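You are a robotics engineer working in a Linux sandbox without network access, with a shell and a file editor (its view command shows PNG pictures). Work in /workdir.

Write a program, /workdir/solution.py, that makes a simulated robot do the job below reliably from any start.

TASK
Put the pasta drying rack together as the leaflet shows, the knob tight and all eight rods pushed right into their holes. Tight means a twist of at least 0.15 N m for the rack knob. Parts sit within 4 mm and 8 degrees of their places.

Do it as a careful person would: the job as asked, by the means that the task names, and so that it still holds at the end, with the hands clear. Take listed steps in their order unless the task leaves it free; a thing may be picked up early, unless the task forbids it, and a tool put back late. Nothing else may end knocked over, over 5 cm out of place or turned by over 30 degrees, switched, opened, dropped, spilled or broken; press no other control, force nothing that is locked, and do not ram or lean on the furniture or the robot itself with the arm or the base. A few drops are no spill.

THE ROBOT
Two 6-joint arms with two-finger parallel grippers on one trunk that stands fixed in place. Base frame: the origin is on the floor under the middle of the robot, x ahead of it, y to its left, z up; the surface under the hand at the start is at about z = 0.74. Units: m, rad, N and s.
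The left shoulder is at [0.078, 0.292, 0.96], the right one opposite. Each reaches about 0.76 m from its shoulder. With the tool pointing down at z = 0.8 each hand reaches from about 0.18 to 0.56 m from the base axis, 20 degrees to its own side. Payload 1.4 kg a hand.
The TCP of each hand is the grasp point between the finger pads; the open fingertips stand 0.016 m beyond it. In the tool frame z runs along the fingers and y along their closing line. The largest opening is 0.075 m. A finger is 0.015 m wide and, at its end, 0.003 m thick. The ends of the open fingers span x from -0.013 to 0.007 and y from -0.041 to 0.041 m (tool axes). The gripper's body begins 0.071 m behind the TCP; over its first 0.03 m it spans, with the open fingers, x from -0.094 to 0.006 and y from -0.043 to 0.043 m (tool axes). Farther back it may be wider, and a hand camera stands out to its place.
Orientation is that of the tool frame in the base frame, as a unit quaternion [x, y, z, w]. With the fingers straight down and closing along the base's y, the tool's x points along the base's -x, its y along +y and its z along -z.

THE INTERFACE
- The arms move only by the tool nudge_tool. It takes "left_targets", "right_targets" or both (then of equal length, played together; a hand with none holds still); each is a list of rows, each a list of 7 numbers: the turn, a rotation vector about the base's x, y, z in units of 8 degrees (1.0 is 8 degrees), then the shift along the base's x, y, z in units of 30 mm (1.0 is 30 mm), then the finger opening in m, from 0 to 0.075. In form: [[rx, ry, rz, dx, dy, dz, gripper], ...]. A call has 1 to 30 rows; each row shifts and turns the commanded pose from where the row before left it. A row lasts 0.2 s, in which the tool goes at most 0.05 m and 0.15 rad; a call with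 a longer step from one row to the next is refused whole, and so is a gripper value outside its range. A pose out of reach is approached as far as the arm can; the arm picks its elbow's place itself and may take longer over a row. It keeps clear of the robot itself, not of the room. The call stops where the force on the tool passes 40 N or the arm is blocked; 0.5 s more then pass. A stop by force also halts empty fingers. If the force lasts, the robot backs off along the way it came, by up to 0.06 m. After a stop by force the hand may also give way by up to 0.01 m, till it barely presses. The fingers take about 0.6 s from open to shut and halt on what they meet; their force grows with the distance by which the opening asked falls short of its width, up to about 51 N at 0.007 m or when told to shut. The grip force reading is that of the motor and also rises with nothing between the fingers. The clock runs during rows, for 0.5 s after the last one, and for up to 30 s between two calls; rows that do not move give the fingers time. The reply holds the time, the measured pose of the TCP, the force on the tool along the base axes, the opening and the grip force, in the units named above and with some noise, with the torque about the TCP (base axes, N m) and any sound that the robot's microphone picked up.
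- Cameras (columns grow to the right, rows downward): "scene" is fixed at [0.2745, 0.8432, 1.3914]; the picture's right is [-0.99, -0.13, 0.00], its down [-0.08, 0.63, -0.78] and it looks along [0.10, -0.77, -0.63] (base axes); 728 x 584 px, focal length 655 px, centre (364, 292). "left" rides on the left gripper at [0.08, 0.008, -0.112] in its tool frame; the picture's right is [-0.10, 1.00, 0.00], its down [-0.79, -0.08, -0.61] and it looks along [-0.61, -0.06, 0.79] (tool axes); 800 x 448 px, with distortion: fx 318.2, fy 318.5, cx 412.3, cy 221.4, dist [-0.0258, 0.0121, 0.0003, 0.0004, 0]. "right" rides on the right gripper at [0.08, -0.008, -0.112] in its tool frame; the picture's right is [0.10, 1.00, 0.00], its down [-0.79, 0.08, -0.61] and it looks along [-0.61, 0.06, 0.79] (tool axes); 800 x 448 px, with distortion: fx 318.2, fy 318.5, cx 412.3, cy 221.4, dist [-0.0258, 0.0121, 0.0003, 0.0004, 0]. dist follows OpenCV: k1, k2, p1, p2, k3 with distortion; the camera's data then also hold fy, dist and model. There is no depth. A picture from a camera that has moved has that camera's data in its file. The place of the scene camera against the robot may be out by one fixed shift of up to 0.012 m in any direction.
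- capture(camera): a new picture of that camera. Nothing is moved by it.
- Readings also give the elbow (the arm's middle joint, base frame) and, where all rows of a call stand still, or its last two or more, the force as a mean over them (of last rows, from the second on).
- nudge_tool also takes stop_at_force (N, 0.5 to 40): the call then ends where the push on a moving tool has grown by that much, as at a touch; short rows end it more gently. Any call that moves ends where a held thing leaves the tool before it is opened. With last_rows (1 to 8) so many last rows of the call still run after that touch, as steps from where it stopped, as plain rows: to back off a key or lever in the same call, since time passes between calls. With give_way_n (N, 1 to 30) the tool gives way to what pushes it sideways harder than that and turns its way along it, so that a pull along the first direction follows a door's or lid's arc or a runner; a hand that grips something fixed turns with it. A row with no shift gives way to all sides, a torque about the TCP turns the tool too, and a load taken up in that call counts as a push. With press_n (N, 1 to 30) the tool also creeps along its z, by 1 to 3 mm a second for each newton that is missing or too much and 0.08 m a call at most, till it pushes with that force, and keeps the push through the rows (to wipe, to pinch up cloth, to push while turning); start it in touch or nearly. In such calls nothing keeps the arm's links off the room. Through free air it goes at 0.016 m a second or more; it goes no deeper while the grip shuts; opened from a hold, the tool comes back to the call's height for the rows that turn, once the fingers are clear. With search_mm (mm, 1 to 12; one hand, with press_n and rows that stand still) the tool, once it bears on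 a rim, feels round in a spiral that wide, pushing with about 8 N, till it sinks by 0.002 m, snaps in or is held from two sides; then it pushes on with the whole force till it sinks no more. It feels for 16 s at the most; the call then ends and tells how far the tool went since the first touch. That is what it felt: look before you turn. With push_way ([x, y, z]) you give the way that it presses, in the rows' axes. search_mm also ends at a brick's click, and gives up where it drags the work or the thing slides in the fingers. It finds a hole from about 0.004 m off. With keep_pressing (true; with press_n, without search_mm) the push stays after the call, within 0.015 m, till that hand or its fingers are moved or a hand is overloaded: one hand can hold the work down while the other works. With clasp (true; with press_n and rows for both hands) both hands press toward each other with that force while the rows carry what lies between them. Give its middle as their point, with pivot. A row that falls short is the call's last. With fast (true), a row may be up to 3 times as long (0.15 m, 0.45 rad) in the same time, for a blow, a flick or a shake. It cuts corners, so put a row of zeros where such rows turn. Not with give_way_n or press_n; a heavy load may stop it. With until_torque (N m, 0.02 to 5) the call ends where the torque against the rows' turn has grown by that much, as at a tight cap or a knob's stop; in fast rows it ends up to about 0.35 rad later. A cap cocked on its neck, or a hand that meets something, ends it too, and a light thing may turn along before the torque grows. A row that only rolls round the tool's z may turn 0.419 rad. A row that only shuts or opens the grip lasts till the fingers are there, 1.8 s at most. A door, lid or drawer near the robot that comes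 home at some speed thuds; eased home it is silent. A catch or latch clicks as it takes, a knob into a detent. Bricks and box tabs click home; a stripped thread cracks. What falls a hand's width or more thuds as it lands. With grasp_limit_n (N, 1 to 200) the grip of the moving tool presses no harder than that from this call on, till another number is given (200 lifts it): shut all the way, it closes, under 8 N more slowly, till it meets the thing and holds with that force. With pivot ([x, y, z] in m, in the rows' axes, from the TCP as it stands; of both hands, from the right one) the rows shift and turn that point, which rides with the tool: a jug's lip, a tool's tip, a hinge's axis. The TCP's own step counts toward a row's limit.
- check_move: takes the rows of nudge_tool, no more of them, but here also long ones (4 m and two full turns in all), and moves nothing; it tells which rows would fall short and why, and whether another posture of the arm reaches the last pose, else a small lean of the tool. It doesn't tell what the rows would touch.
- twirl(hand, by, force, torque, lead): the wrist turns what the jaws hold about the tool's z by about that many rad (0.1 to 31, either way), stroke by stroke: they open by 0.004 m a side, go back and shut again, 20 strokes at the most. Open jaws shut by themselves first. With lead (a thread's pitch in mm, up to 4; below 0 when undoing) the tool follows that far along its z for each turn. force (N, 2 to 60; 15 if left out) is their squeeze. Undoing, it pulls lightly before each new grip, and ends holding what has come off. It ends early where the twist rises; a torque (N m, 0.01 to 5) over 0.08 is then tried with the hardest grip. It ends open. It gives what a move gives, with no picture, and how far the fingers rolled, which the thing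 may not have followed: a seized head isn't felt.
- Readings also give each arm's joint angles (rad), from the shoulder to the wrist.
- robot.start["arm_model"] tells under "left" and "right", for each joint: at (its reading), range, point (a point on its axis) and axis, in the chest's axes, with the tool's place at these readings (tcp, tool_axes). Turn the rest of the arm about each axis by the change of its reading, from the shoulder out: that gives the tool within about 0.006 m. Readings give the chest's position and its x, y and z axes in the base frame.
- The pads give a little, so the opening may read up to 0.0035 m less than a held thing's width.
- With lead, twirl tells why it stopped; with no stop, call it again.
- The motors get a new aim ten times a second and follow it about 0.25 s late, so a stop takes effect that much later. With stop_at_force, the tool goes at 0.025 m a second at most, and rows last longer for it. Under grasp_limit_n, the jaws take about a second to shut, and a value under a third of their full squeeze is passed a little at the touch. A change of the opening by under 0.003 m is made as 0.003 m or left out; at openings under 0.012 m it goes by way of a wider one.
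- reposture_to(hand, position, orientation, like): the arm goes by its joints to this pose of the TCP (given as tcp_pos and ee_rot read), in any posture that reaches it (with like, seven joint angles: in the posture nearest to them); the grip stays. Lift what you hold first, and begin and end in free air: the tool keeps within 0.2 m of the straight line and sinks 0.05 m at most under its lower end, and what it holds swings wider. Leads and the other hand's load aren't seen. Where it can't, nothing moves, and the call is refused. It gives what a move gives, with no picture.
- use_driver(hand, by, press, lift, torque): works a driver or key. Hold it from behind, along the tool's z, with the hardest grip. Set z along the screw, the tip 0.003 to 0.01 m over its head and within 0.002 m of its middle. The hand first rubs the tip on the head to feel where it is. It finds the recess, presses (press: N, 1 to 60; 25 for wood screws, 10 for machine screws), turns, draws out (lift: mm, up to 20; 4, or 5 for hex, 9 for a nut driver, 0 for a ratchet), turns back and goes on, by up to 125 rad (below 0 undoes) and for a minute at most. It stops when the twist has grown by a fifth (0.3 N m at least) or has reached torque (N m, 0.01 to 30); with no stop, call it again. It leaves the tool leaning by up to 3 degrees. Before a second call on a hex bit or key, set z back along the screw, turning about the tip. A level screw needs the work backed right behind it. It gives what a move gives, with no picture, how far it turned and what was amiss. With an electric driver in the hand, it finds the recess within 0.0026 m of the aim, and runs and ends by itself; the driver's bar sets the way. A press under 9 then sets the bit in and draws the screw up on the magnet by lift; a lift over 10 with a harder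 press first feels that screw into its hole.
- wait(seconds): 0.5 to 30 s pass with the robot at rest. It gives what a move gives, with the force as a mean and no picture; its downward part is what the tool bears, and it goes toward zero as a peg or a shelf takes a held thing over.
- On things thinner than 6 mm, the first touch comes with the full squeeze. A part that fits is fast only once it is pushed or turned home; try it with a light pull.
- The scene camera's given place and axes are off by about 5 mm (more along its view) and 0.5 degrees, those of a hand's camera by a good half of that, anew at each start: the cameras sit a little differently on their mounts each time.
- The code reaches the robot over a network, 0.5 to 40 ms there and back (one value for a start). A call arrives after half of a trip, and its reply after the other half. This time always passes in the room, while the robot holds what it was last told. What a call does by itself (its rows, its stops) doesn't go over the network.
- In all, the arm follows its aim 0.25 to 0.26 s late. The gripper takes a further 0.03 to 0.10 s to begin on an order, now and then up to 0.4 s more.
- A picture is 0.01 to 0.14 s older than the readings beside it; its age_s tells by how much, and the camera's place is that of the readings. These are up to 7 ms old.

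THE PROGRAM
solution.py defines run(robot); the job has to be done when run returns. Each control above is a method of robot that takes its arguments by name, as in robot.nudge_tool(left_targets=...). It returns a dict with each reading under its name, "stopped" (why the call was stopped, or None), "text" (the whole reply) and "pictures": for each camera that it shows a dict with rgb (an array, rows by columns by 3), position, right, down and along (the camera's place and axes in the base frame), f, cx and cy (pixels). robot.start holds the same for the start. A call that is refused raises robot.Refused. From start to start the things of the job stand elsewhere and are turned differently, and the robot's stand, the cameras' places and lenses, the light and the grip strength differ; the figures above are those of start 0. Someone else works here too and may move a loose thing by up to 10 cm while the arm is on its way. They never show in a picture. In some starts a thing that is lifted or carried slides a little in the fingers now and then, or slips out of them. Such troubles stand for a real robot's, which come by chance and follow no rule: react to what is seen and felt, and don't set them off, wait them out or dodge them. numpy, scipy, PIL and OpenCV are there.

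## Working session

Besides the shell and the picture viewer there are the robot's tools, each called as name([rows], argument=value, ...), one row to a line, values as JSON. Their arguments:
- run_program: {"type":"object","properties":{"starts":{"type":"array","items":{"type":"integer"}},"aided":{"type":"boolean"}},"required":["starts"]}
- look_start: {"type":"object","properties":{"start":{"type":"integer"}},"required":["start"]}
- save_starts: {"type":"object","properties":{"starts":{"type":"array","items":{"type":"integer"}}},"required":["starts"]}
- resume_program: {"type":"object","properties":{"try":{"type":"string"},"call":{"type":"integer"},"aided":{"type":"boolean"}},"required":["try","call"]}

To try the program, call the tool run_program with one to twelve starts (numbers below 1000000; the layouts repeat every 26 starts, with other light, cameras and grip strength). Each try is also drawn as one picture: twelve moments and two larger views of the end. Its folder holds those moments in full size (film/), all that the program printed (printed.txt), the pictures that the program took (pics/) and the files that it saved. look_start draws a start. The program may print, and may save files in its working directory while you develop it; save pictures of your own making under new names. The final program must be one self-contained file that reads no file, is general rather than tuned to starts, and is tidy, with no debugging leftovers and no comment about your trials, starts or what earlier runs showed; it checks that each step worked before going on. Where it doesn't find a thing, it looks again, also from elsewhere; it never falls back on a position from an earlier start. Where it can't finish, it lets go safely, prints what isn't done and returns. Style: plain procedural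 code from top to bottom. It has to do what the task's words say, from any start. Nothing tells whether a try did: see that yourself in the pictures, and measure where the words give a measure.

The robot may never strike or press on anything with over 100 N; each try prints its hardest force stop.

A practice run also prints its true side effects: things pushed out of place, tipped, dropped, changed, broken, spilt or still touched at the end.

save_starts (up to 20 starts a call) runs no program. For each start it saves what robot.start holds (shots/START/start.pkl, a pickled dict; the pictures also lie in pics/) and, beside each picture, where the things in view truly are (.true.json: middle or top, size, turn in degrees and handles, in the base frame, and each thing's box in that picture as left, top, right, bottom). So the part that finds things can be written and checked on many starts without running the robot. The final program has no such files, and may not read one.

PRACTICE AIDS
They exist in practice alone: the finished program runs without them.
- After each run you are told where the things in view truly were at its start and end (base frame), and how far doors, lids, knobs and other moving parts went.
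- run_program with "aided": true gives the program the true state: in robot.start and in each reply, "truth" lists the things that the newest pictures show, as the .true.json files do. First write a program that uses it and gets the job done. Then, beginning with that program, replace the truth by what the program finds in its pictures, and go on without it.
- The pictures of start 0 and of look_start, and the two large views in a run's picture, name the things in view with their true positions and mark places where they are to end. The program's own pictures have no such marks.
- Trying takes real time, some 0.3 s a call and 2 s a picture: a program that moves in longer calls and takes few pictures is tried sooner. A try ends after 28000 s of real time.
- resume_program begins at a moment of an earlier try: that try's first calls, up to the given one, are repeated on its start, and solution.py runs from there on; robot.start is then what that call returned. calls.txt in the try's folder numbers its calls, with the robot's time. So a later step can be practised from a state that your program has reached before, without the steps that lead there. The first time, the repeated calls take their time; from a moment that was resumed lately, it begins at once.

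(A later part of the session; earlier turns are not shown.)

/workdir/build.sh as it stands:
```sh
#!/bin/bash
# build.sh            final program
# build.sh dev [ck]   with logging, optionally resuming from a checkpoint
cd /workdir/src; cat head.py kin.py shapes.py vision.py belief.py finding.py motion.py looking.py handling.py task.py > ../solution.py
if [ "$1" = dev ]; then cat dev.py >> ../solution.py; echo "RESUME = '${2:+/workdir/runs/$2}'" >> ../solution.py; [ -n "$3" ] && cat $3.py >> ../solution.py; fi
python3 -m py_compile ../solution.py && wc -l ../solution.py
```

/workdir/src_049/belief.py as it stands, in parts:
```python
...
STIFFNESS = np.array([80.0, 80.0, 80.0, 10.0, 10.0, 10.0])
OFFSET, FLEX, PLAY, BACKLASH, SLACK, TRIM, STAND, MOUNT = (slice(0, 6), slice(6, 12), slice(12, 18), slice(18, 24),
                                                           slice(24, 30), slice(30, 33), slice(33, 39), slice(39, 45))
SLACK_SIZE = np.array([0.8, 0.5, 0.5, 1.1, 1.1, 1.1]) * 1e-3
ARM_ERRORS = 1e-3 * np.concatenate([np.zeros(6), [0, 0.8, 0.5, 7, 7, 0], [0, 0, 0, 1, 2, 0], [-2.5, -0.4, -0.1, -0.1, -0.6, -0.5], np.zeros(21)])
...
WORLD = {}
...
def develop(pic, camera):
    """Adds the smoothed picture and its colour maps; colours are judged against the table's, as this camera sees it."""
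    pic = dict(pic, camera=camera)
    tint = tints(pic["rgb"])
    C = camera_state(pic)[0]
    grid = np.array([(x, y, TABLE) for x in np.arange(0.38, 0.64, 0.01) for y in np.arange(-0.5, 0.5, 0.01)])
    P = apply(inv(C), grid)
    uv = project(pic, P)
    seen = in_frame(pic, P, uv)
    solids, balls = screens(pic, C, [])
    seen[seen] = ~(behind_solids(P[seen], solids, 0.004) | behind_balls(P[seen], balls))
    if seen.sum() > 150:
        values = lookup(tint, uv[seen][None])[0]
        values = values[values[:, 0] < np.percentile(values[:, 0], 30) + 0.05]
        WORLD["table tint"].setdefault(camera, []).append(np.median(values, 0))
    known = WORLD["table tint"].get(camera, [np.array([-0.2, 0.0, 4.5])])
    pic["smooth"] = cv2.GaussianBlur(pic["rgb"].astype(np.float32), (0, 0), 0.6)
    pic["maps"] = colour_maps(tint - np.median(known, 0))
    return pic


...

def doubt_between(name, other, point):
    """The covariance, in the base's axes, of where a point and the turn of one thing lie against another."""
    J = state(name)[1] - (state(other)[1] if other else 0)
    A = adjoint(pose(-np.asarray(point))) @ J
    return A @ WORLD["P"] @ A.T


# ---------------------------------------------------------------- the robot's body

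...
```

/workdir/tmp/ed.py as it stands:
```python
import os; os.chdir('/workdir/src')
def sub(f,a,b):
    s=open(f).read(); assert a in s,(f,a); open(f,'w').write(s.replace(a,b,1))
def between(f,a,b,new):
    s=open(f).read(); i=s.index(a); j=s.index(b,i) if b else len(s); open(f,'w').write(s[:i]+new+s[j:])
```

```bash
cd /workdir; cat src/motion.py; sed -n 110,200p src/finding.py
```

```text
# ---------------------------------------------------------------- moving soft, rubbing joints

FRICTION = np.array([4.0, 11.0, 7.5, 5.5, 6.0, 4.7]) * 1e-3
JOINT_STEP = np.array([0.12, 0.14, 0.16, 0.14, 0.15, 0.2])
LEVER = np.array([0.55, 0.6, 0.45, 0.3, 0.2, 0.15])
MASS = {LOWER: 0.14, UPPER: 0.14, POST: 0.08, RED: 0.05, GREEN: 0.05, SPACER: 0.015, KNOB: 0.015}
AIM_LOST = np.diag([0.015] * 3 + [0.05] * 3) ** 2
ARMS_APART = 0.02
OPEN = 0.075


class Setback(Exception):
    """A step did not go as planned."""


def read_joints(reply, hand):
    """The joint readings, sharpened with the more finely given place of the TCP."""
    q = np.delete(np.array(reply[hand + "_joint angles"], float), 2)
    J = jacobian(hand, q)[:3]
    return q + J.T @ np.linalg.solve(J @ J.T + 0.06 * np.eye(3), reply[hand + "_tcp_pos"] - forward(hand, q)[:3, 3])


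def begin(robot):
    start = robot.start
    WORLD.update({"robot": robot, "P": np.zeros((SIZE, SIZE)), "table tint": {}, "rests": [], "leaflet": None, "table": (0, -1, 1), "site": None,
                  "rack": [], "tight": False, "pair": {}, "chosen": {}, "holes": {}, "home": set(), "inspected": False,
                  "failures": 0, "chance": np.random.default_rng(1)})
    THINGS.clear()
    for hand in SIDE:
        q = read_joints(start, hand)
        ARMS[hand] = {"q": q, "aim": forward(hand, q), "errors": ARM_ERRORS.copy(), "way": np.zeros(6), "load": np.zeros(6), "push": np.zeros(6),
                      "friction": FRICTION.copy(), "droop": np.zeros(6),
                      "lag doubt": np.diag(np.concatenate([0.25 * FRICTION, np.full(6, 0.002), np.full(6, 0.004)]) ** 2),
                      "width": start[hand + "_grip_width"], "opening": OPEN,
                      "mount": inv(forward(hand, q)) @ stated_pose(start["pictures"][hand])}
        WORLD["P"][SLOT[hand], SLOT[hand]] = arm_doubt(hand)
    put("scene", stated_pose(start["pictures"]["scene"]), [0.008] * 3 + [0.008] * 3)


def ask(control, **arguments):
    """Calls one of the robot's controls and takes in the readings of its reply."""
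    reply = getattr(WORLD["robot"], control)(**arguments)
    for hand in SIDE:
        note_joints(hand, read_joints(reply, hand))
        ARMS[hand]["width"] = reply[hand + "_grip_width"]
    return reply


def carried(hand):
    return [name for name in THINGS if carrier(name) == hand]


def load_torque(hand, q, push):
    """The torque on the joints from what the hand carries, and from its push on the world: a force and a moment at the TCP."""
    torque = -jacobian(hand, q).T @ push
    for name in carried(hand):
        if THINGS[name]["parent"] == hand:
            torque -= 9.81 * MASS.get(name, 0.007) * jacobian(hand, q, THINGS[name]["T"][:3, 3])[2]
    return torque


def play(aims, **options):
    """Sends each hand's commanded poses, a row each; returns the last reply."""
    count = max(len(poses) for poses in aims.values())
    rows = {}
    for hand, poses in aims.items():
        poses = [ARMS[hand]["aim"]] + poses + poses[-1:] * (count - len(poses))
        rows[hand] = [np.roll(step_between(A, B), 3) / np.repeat([np.radians(8), 0.03], 3) for A, B in zip(poses, poses[1:])]
    pieces = [int(max(max(np.linalg.norm(r[i][:3]) / 1.07, np.linalg.norm(r[i][3:]) / 1.66) for r in rows.values())) + 1 for i in range(count)]
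    rows = {hand: [[*map(float, row / n), ARMS[hand]["opening"]] for row, n in zip(rows[hand], pieces) for _ in range(n)] for hand in rows}
    for first in range(0, sum(pieces), 30):
        reply = ask("nudge_tool", **{hand + "_targets": rows[hand][first:first + 30] for hand in rows}, **options)
        if "out of reach" in reply["text"]:
            reply["stopped"] = reply["stopped"] or "an arm fell short"
        if reply["stopped"]:
            for hand in SIDE:
                lose_aim(hand)
            return reply
    for hand in aims:
        ARMS[hand]["aim"] = aims[hand][-1]
    return reply


def lose_aim(hand):
    """After the robot has set the commanded pose by itself, it is taken to lie where the tool is."""
    ARMS[hand]["aim"] = forward(hand, ARMS[hand]["q"])
    ARMS[hand]["lag doubt"][12:, 12:] += AIM_LOST


def joint_lag(hand):
    """How far each joint is commanded beyond where it is."""
    arm = ARMS[hand]
    return np.linalg.solve(jacobian(hand, true_joints(hand)), step_between(forward(hand, arm["q"]), arm["aim"]))


def pull_on(hand):
    """How far each joint is pulled towards slipping, from -1 to 1."""
    arm = ARMS[hand]
    return np.clip((joint_lag(hand) - arm["droop"] + load_torque(hand, true_joints(hand), arm["push"]) / STIFFNESS) / arm["friction"], -1, 1)


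def leading_aims(hand, Q, push):
    """Commanded poses that lead the wanted joint angles by droop, load and friction, while the push changes to a new one.

    Also gives how each joint is last pulled."""
    arm, last, pull, aims = ARMS[hand], true_joints(hand), pull_on(hand), []
    for q, reading, wrench in zip(Q, readings_for(hand, Q), np.linspace(arm["push"], push, len(Q) + 1)[1:]):
        pull = np.clip(pull + (q - last) / 0.001, -1, 1)
        lead = arm["droop"] + arm["friction"] * pull - load_torque(hand, q, wrench) / STIFFNESS
        aims.append(displaced(forward(hand, reading), jacobian(hand, q) @ lead))
        last = q
    return aims, pull


def learn_lag(hand, pull, steps):
    """Refines the joints' friction and droop, and the commanded pose itself, from where a move through free air has ended."""
    arm = ARMS[hand]
    way, P = np.abs(steps).sum(0), arm["lag doubt"]
    keep = np.repeat([1, np.exp(-way.sum()), 1], 6)
    fresh = np.concatenate([0.1 * FRICTION * min(way.sum(), 1), np.sqrt(1 - keep[6:12] ** 2) * [2, 3, 4, 4, 2, 2] * 1e-3, np.full(6, 1e-4)])
    P = P * np.outer(keep, keep) + np.diag(fresh ** 2)
    guess = keep * np.concatenate([arm["friction"], arm["droop"], np.zeros(6)])
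    used = (np.abs(pull) == 1) & (way > 0.0015)
    J = jacobian(hand, true_joints(hand))
    H, weakest = np.hstack([np.diag(pull), np.eye(6), np.linalg.inv(J)])[used], np.linalg.svd(J)[2][-1, used]
    noise = np.eye(len(H)) * (0.0013 + 0.04 * np.abs(steps[-2:]).max()) ** 2 + 0.007 ** 2 * np.outer(weakest, weakest)
    miss = (joint_lag(hand) + arm["load"] / STIFFNESS)[used] - H @ guess
    if miss @ np.linalg.solve(H @ P @ H.T + noise, miss) > 60:
        P[12:, 12:] += AIM_LOST
    gain = np.linalg.solve(H @ P @ H.T + noise, H @ P).T
    guess = guess + gain @ miss
    arm.update({"friction": np.clip(guess[:6], 0.4 * FRICTION, 2.2 * FRICTION), "droop": guess[6:12],
                "aim": displaced(arm["aim"], -guess[12:]), "lag doubt": P - gain @ H @ P})


def follow(paths, free=True, pushes=None, fingers_first=False, **options):
    """Leads each hand along rows of joint angles, at whose end it pushes as given. A stop that was not asked for is a setback."""
    starts = {hand: true_joints(hand) for hand in paths}
    pushes = pushes or dict.fromkeys(paths, np.zeros(6))
    led = {hand: leading_aims(hand, Q, pushes[hand]) for hand, Q in paths.items()}
    reply = play({hand: [ARMS[hand]["aim"]] * fingers_first + aims for hand, (aims, _) in led.items()}, **options)
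    for hand, Q in paths.items():
        push = np.zeros(6) if reply["stopped"] else pushes[hand]
        ARMS[hand].update(push=push, load=load_torque(hand, ARMS[hand]["q"], push))
        if free and not reply["stopped"]:
            learn_lag(hand, led[hand][1], np.diff([starts[hand], *Q], axis=0))
    if reply["stopped"] and not options:
        raise Setback("a move was stopped: %s" % reply["stopped"])
    return reply


def timed(hand, Q, pace=1.0):
    """Rows along a line of joint angles that start and end gently, and over which the joints' errors change slowly."""
    poses = forward(hand, Q)
    steps = np.array([step_between(A, B) for A, B in zip(poses, poses[1:])])
    effort = np.max([np.linalg.norm(steps[:, :3], axis=1) / 0.04, np.linalg.norm(steps[:, 3:], axis=1) / 0.125,
                     np.abs(np.diff(Q, axis=0) / JOINT_STEP).max(1)], 0) / pace
    effort = np.maximum(effort, np.abs(np.diff(Q - readings_for(hand, Q), axis=0)).max(1) / 0.014) + 1e-6
    along = np.concatenate([[0], np.cumsum(effort)])
    count = int(np.ceil(along[-1] + 1.4))
    steps = np.minimum(1, np.minimum(0.45 * np.arange(1, count + 1), 0.28 * np.arange(count, 0, -1)))
    return np.column_stack([np.interp(np.cumsum(steps) / steps.sum() * along[-1], along, column) for column in np.transpose(Q)])


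def reached(hand, poses):
    """The joint angles for poses of the tool."""
    Q, room = joints_for(hand, np.asarray(poses))
    if room.min() < 0.012:
        raise Setback("a pose lies out of the %s arm's reach" % hand)
    return Q


def rows_through(hand, poses, pace):
    return timed(hand, np.vstack([true_joints(hand), reached(hand, poses)]), pace)


def straight_rows(hand, T, pace):
    A = tool_pose(hand)
    step = step_between(A, T)
    count = int(np.linalg.norm(step / np.repeat([0.012, 0.08], 3))) + 1
    return rows_through(hand, [displaced(A, step * (i + 1) / count) for i in range(count)], pace)


def go_straight(hand, T, pace=0.5, free=True):
    return follow({hand: straight_rows(hand, T, pace)}, free)


def fine_step(hand, T, point, weights):
    """The joint step that best brings the tool to T, seeing that every joint that moves lands a little off, more so if it turns back.

    The point is in the tool frame; the weights turn its miss, and that of the tool's turn, into shares of what is allowed."""
    miss = weights @ step_between(tool_pose(hand) @ pose(point), T @ pose(point))
    J = weights @ jacobian(hand, true_joints(hand), point)
    best, pull = (miss @ miss, np.zeros(6)), pull_on(hand)
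    for used in list(product((False, True), repeat=6))[1:]:
        K, step = J[:, list(used)], np.zeros(6)
        step[list(used)] = np.linalg.solve(K.T @ K + 50 * np.eye(K.shape[1]), K.T @ miss)
        landing = np.multiply(used, 0.0008 + 0.08 * ARMS[hand]["friction"] * np.abs(np.sign(step) - pull))
        cost = np.sum((J @ step - miss) ** 2) + np.sum((J * landing) ** 2)
        if cost < best[0] and np.abs(step[list(used)]).min() > 0.002:
            best = (cost, step)
    return np.linalg.norm(miss), best[1]


def allowing(across, along, angle, way=UP):
    """Weights for a miss across and along a way, and for a miss in the turn."""
    return block_diag((np.eye(3) - np.outer(way, way)) / across + np.outer(way, way) / along, np.eye(3) / angle)


def settle(aims, tries=2):
    """Corrects each hand that is farther from its aim (pose, point, weights) than is allowed."""
    for _ in range(tries):
        steps = {hand: fine_step(hand, *aim) for hand, aim in aims.items()}
        paths = {hand: timed(hand, true_joints(hand) + [0 * step, step], 0.5) if miss > 12 else [true_joints(hand) + step]
                 for hand, (miss, step) in steps.items() if miss > 1 and step.any()}
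        if paths:
            follow(paths)


def grip(hand, opening):
    """Opens or shuts the fingers where they are."""
    ARMS[hand]["opening"] = opening
    play({hand: [ARMS[hand]["aim"]]})


# ---------------------------------------------------------------- keeping clear of things

def fixture_boxes():
    """The leaflet and the rods' rests, each a plate with two ridges."""
    boxes = [] if WORLD["leaflet"] is None else [(WORLD["leaflet"], np.array([0.055, 0.23, 0.16]))]
    for rest in WORLD["rests"]:
        boxes.append((rest @ pose([0, 0, 0.003]), np.array([0.06, 0.09, 0.003])))
        boxes += [(rest @ pose([x, 0, 0.01]), np.array([0.006, 0.088, 0.01])) for x in (-0.046, 0.046)]
    return boxes


def obstacles(skip=()):
    return [box for name in known() if name not in skip for box in part_boxes(name, where(name))] + fixture_boxes()


def balls_of(name, T):
    return np.column_stack([apply(T, SHAPES[name]["balls"][:, :3]), SHAPES[name]["balls"][:, 3]])


def load_balls(hand):
    return np.vstack([NO_BALLS] + [balls_of(name, inv(tool_pose(hand)) @ where(name)) for name in carried(hand)])


def arm_gaps(hand, centres, radii, other):
    """For each set of an arm's balls, the gap to the other arm at its rows of joint angles."""
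    others, sizes = arm_balls(OTHER[hand], np.asarray(other), ARMS[OTHER[hand]]["width"])
    apart = (cdist(centres.reshape(-1, 3), others.reshape(-1, 3)) - np.tile(sizes, len(others))).min(1)
    return (apart.reshape(len(centres), -1) - radii).min(1) - ARMS_APART


def gaps(hand, Q, width, boxes, extra=NO_BALLS, other=()):
    """For each set of joint angles, the least gap (up to 0.05 m) between the arm with extra balls and the table, the trunk,
    the boxes and the other arm at its rows of joint angles. The arm's bulk keeps farther off than the fingers do."""
    Q = np.asarray(Q)
    centres, radii = arm_balls(hand, Q.reshape(-1, 6), width, extra)
    radii = radii + np.where(radii > 0.0185, 0.005, 0)
    front = FINGER_BALLS + len(PALM) + len(extra) + 3
    gap = (np.minimum(box_distance(centres, boxes), centres[..., 2] - TABLE) - radii).min(1)
    gap = np.minimum(gap, (box_distance(centres[:, :front], TRUNK_BOXES) - radii[:front]).min(1))
    if len(other):
        gap = np.minimum(gap, arm_gaps(hand, centres, radii, other))
    return np.minimum(gap, 0.05).reshape(Q.shape[:-1])


def joint_line(vias):
    pieces = [np.linspace(a, b, int(np.abs(b - a) @ LEVER / 0.03) + 2)[1:] for a, b in zip(vias, vias[1:])]
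    return np.vstack([vias[0]] + pieces)


def route(hand, goal, margin=0.03):
    """A line of joint angles from where the arm is to the goal that keeps clear of everything."""
    start, chance = true_joints(hand), WORLD["chance"]
    around = max(ARMS[hand]["width"], ARMS[hand]["opening"]), obstacles(carried(hand)), load_balls(hand), [true_joints(OTHER[hand])]
    ends = gaps(hand, [start, goal], *around)
    low, high = np.minimum(LOW + [0.2, 0.2, 1.2, 0.2, 0.2, 0.2], np.minimum(start, goal)), np.maximum(HIGH - 0.2, np.maximum(start, goal))

    def shortfall(vias):
        Q = joint_line([start] + vias + [goal])
        tools = forward(hand, Q)[:, :3, 3]
        need = np.minimum(*[end - 0.002 + 0.25 * np.linalg.norm(tools - tools[i], axis=1) for i, end in ((0, ends[0]), (-1, ends[1]))])
        lack = np.minimum(need, margin) - gaps(hand, Q, *around)
        return 60 * max(lack.max(), 0) + 0.1 * np.abs(np.diff(Q, axis=0)).max(1).sum(), lack.max(), vias

    def raised(q, up, back):
        T = forward(hand, q)
        T = shifted(T, up * UP - back * unit((T[:3, 3] - arm_base(hand)) * [1, 1, 0]))
        return np.clip(solve_arm(hand, T)[0], low, high)

    best = shortfall([])
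    for attempt in range(260):
        if best[1] <= 0 and (not best[2] or attempt >= 10) or best[1] < 0.3 * margin and attempt >= 100:
            break
        if attempt < 10 or attempt % 3 == 0 or not best[2]:
            up, back = chance.uniform(0, 0.04 + 0.03 * min(attempt, 8), 2), chance.uniform(-0.02, 0.03 * min(attempt, 8), 2)
            f = chance.uniform(0, 0.4)
            vias = [raised(start + f * (goal - start), up[0], back[0]), raised(goal + f * (start - goal), up[1], back[1])]
        else:
            vias = [np.clip(q + chance.normal(0, chance.choice([0.06, 0.15, 0.4]), 6) * chance.integers(0, 2, 6), low, high) for q in best[2]]
        best = min(best, shortfall(vias), key=lambda b: b[0])
    if best[1] > 0.7 * margin:
        raise Setback("the %s arm finds no clear way" % hand)
    return joint_line([start] + best[2] + [goal])


def travel(hand, T):
    follow({hand: timed(hand, route(hand, reached(hand, T)))})


def back_off(hands, distance=0.05):
    """Draws the hands back along their fingers, as far as they can reach."""
    paths = {}
    for hand in hands:
        poses = np.array([backed(tool_pose(hand), d) for d in np.arange(distance, 0, -0.01)[::-1]])
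        poses = poses[np.minimum.accumulate(joints_for(hand, poses)[1]) > 0.012]
        paths[hand] = rows_through(hand, poses, 0.5) if len(poses) else [true_joints(hand)]
    follow(paths)


def stand_back(hand):
    T = pose([0.3, 0.42 * SIDE[hand], 1.0], tool_axes(0.2 * SIDE[hand], 0.25))
    if np.linalg.norm(tool_pose(hand)[:3, 3] - T[:3, 3]) > 0.03:
        travel(hand, T)
    return score, pose([T[0, 3], T[1, 3], TABLE + way[0]], rz(yaw_of(T[:3, :3] @ way[1].T)) @ way[1])


def enter(name, T):
    put(name, T, [0.012, 0.012, 0.0005 if name in RODS else 1e-4, 0.001, 0.001, 0.06])


def search(pic, names, fallen, need=0.72):
    """Looks in one picture for parts whose places are not known, fallen over if need be, and enters those that it finds."""
    tries = []
    for name in names:
        for way in lying(name)[:1 + fallen]:
            for x, y, yaw in likely_places(pic, name, way, 10 if name in RODS else 4):
                for extra in np.arange(0, way[4] + 1e-6 - 0.5, 0.52 if name in (SPACER, KNOB) else np.pi) if way[4] else (0,):
                    tries.append((*try_lying(pic, name, way, x, y, yaw + extra), name))
    for score, T, name in sorted(tries, key=lambda t: -t[0]):
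        if score >= need and name not in THINGS and not overlaps(name, T):
            enter(name, T)
            if name in RODS and T[2, 3] > TABLE + 0.012:
                loosen(name, [0, 0, 0.003, 0.05, 0.05, 0])


def search_rests(pic):
    """Looks for rests with their four rods, and enters those that it finds."""
    way = lying(RODS[0])[0]
    found = []
    for x, y, yaw in likely_places(pic, RODS[0], way, 4, ROD_ROW):
        rest = pose([x, y, TABLE + 0.008], rz(yaw))
        if all(np.linalg.norm(T[:2, 3] - [x, y]) > 0.12 for T in WORLD["rests"]):
            fits = [try_lying(pic, RODS[0], way, *apply(rest, [0, offset, 0])[:2], yaw) for offset in ROD_ROW]
            good = [(T, offset) for (score, T), offset in zip(fits, ROD_ROW) if score > 0.7]
            if len(good) == 4:
                R = rz(yaw + np.mean([wrap(np.arctan2(T[1, 2], T[0, 2]) - yaw, np.pi) for T, _ in good]))
                middle = np.mean([T[:3, 3] - offset * R[:, 1] for T, offset in good], 0)
                found.append((sum(score for score, _ in fits), pose([*middle[:2], TABLE], R)))
    for _, rest in sorted(found, key=lambda f: -f[0]):
        if len(WORLD["rests"]) < 2 and all(np.linalg.norm(T[:2, 3] - rest[:2, 3]) > 0.12 for T in WORLD["rests"]):
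            for rod, offset in zip(RODS[4 * len(WORLD["rests"]):], ROD_ROW):
                enter(rod, rest @ pose([0, offset, way[0]], way[1]))
            WORLD["rests"].append(rest)


def yaw_of(R):
    return np.arctan2(R[1, 0] - R[0, 1], R[0, 0] + R[1, 1])


def find_leaflet(pic):
    """The leaflet's card as a box: the leaning rectangle that best covers a patch of paper colour."""
    C = inv(camera_state(pic)[0])
    inner = [(0, y, z) for y in np.linspace(-0.205, 0.205, 9) for z in np.linspace(0.012, 0.29, 6)]
    outer = [(0, y, -0.015) for y in np.linspace(-0.2, 0.2, 15)] + [(0, y, z) for y in (-0.235, 0.235) for z in np.linspace(0.01, 0.15, 4)]
    places = np.array([(x, y, TABLE) for x in np.arange(0.5, 1.0, 0.01) for y in np.arange(-0.35, 0.35, 0.01)])
    best = (0.45, None)
    for yaw in np.radians(np.arange(-36, 37, 3)):
        R = rz(yaw) @ ry(np.pi / 6)
        P = apply(C, places[:, None] + np.array(inner + outer) @ R.T)
        uv = project(pic, P)
        seen = in_frame(pic, P, uv, 1)
        paper, table = lookup(pic["maps"]["white"], uv), lookup(pic["maps"]["table"], uv)
        score = np.where(seen, paper - table, 0.3)[:, :len(inner)].mean(1) * np.where(seen, table, 0.3)[:, len(inner):].mean(1)
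        if score.max() > best[0]:
            best = (score.max(), pose(places[score.argmax()] + R @ [0.05, 0, 0.15], R))
    return best


def find_table_edge(pic):
    """How sharply the table's colour sets in at its near edge, and the x of that edge."""
    x, y = np.meshgrid(np.arange(0.15, 0.5, 0.003), np.arange(-0.45, 0.45, 0.01), indexing="ij")
    P = apply(inv(camera_state(pic)[0]), np.dstack([x, y, np.full_like(x, TABLE)]))
    share = lookup(pic["maps"]["table"], project(pic, P)).mean(1)
    rise = share[4:] - share[:-4]
    return rise.max(), x[rise.argmax() + 2, 0]


def part_boxes(name, T, grow=0.0):
    return [(T @ pose(box[:3]), box[3:] + grow) for box in SHAPES[name]["boxes"]]


def box_distance(points, boxes, reach=0.11):
    """The signed distance from each point to the nearest of the boxes, up to a reach."""
    flat = np.reshape(points, (-1, 3))
    nearest, heights = np.full(len(flat), reach), flat[:, 2].copy()
    for T, half in boxes:
        span = np.abs(T[:3, :3]) @ half + reach
        near = np.flatnonzero(np.abs(heights - T[2, 3]) < span[2])
        near = near[np.abs(flat[near, 1] - T[1, 3]) < span[1]]
        if len(near):
            x, y, z = np.abs(T[:3, :3].T @ (flat[near] - T[:3, 3]).T) - half[:, None]
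            outside = np.sqrt(np.maximum(x, 0) ** 2 + np.maximum(y, 0) ** 2 + np.maximum(z, 0) ** 2)
            nearest[near] = np.minimum(nearest[near], outside + np.minimum(np.maximum(x, np.maximum(y, z)), 0))
    return nearest.reshape(np.shape(points)[:-1])
```

```bash
cd /workdir/src; python3 - <<'E'
exec(open('../tmp/ed.py').read())
between('belief.py','def doubt_between(name, other, point):',"# ---------------------------------------------------------------- the robot's body",'')
sub('belief.py','''OFFSET, FLEX, PLAY, BACKLASH, SLACK, TRIM, STAND, MOUNT = (slice(0, 6), slice(6, 12), slice(12, 18), slice(18, 24),
                                                           slice(24, 30), slice(30, 33), slice(33, 39), slice(39, 45))
''','''# An arm's error figures: each joint's offset, flex, play, backlash and slack; then its trim, its stand and its camera's mount.
OFFSET, SLACK, TRIM, STAND, MOUNT = slice(0, 6), slice(24, 30), slice(30, 33), slice(33, 39), slice(39, 45)
''')
sub('belief.py','''    known = WORLD["table tint"].get(camera, [np.array([-0.2, 0.0, 4.5])])
''','''    table_tints = WORLD["table tint"].get(camera, [np.array([-0.2, 0.0, 4.5])])
''')
sub('belief.py','np.median(known, 0))','np.median(table_tints, 0))')
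E
cd ..; diff src_049/belief.py src/belief.py; ./build.sh; grep -n "robot's body" -B6 -A3 solution.py | cut -c1-120; OMP_NUM_THREADS=1 python3 tmp/dry.py n 0 5 2>&1 | tail -4; ./build.sh; tail -5 solution.py
```

```text
6,7c6,7
< OFFSET, FLEX, PLAY, BACKLASH, SLACK, TRIM, STAND, MOUNT = (slice(0, 6), slice(6, 12), slice(12, 18), slice(18, 24),
<                                                            slice(24, 30), slice(30, 33), slice(33, 39), slice(39, 45))
---
> # An arm's error figures: each joint's offset, flex, play, backlash and slack; then its trim, its stand and its camera's mount.
> OFFSET, SLACK, TRIM, STAND, MOUNT = slice(0, 6), slice(24, 30), slice(30, 33), slice(33, 39), slice(39, 45)
241c241
<     known = WORLD["table tint"].get(camera, [np.array([-0.2, 0.0, 4.5])])
---
>     table_tints = WORLD["table tint"].get(camera, [np.array([-0.2, 0.0, 4.5])])
243c243
<     pic["maps"] = colour_maps(tint - np.median(known, 0))
---
>     pic["maps"] = colour_maps(tint - np.median(table_tints, 0))
425,431d424
< 
< 
< def doubt_between(name, other, point):
<     """The covariance, in the base's axes, of where a point and the turn of one thing lie against another."""
<     J = state(name)[1] - (state(other)[1] if other else 0)
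<     A = adjoint(pose(-np.asarray(point))) @ J
<     return A @ WORLD["P"] @ A.T
2693 ../solution.py
901-            merit += np.where(in_frame(pic, P, uv, 0), lookup(soft[SHAPES[name]["colour"]], uv), 0.3).mean(1)
902-        best = twists[np.argsort(-merit)[:30]]
903-        centre, spread = best[:8].mean(0), np.cov(best.T) + 0.05 * spread
904-    take_in(A[3:], centre[3:] + np.cross(unit(np.vstack(list(points.values())).mean(0)), centre[:3]) / 0.5, [0.012, 
905-
906-
907:# ---------------------------------------------------------------- the robot's body
908-
909-TRUNK_BOXES = [(pose([0.05, 0, 0.83]), np.array([0.125, 0.44, 0.032])), (pose([-0.03, 0, 1.3]), np.array([0.04, 0.04
910-               (pose([0.06, 0.3, 0.92]), np.array([0.05, 0.055, 0.08])), (pose([0.06, -0.3, 0.92]), np.array([0.05, 
0 None site [ 0.4  -0.01] 9s sim503 calls256 pics139 LOl0.2 > UPr0.1 POl1.7 REl0.7 SPr0.2 GRr0.3 KNr0.2 T turn45 r1l0.2 r5r0.2 = turn90 r2l0.2 r6r0.2 = turn45 r3l0.3 r7r0.2 = turn90 r4l0.4 r8r0.3 = OK
5 None site [ 0.41 -0.  ] 8s sim536 calls275 pics149 UPr0.1 > LOr0.2 > UPr0.2 POl0.6 > POl0.3 REl0.2 SPr0.2 GRr3.8 KNr0.1 T turn45 r1l0.2 r5r0.2 = turn90 r2l0.2 r6r0.2 = turn45 r3l0.4 r7r0.3 = turn90 r4l0.7 r8r0.3 = OK
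2693 ../solution.py
    for hand in SIDE:
        try:
            stand_back(hand)
        except (Setback, robot.Refused) as trouble:
            print("While standing back:", trouble)
```

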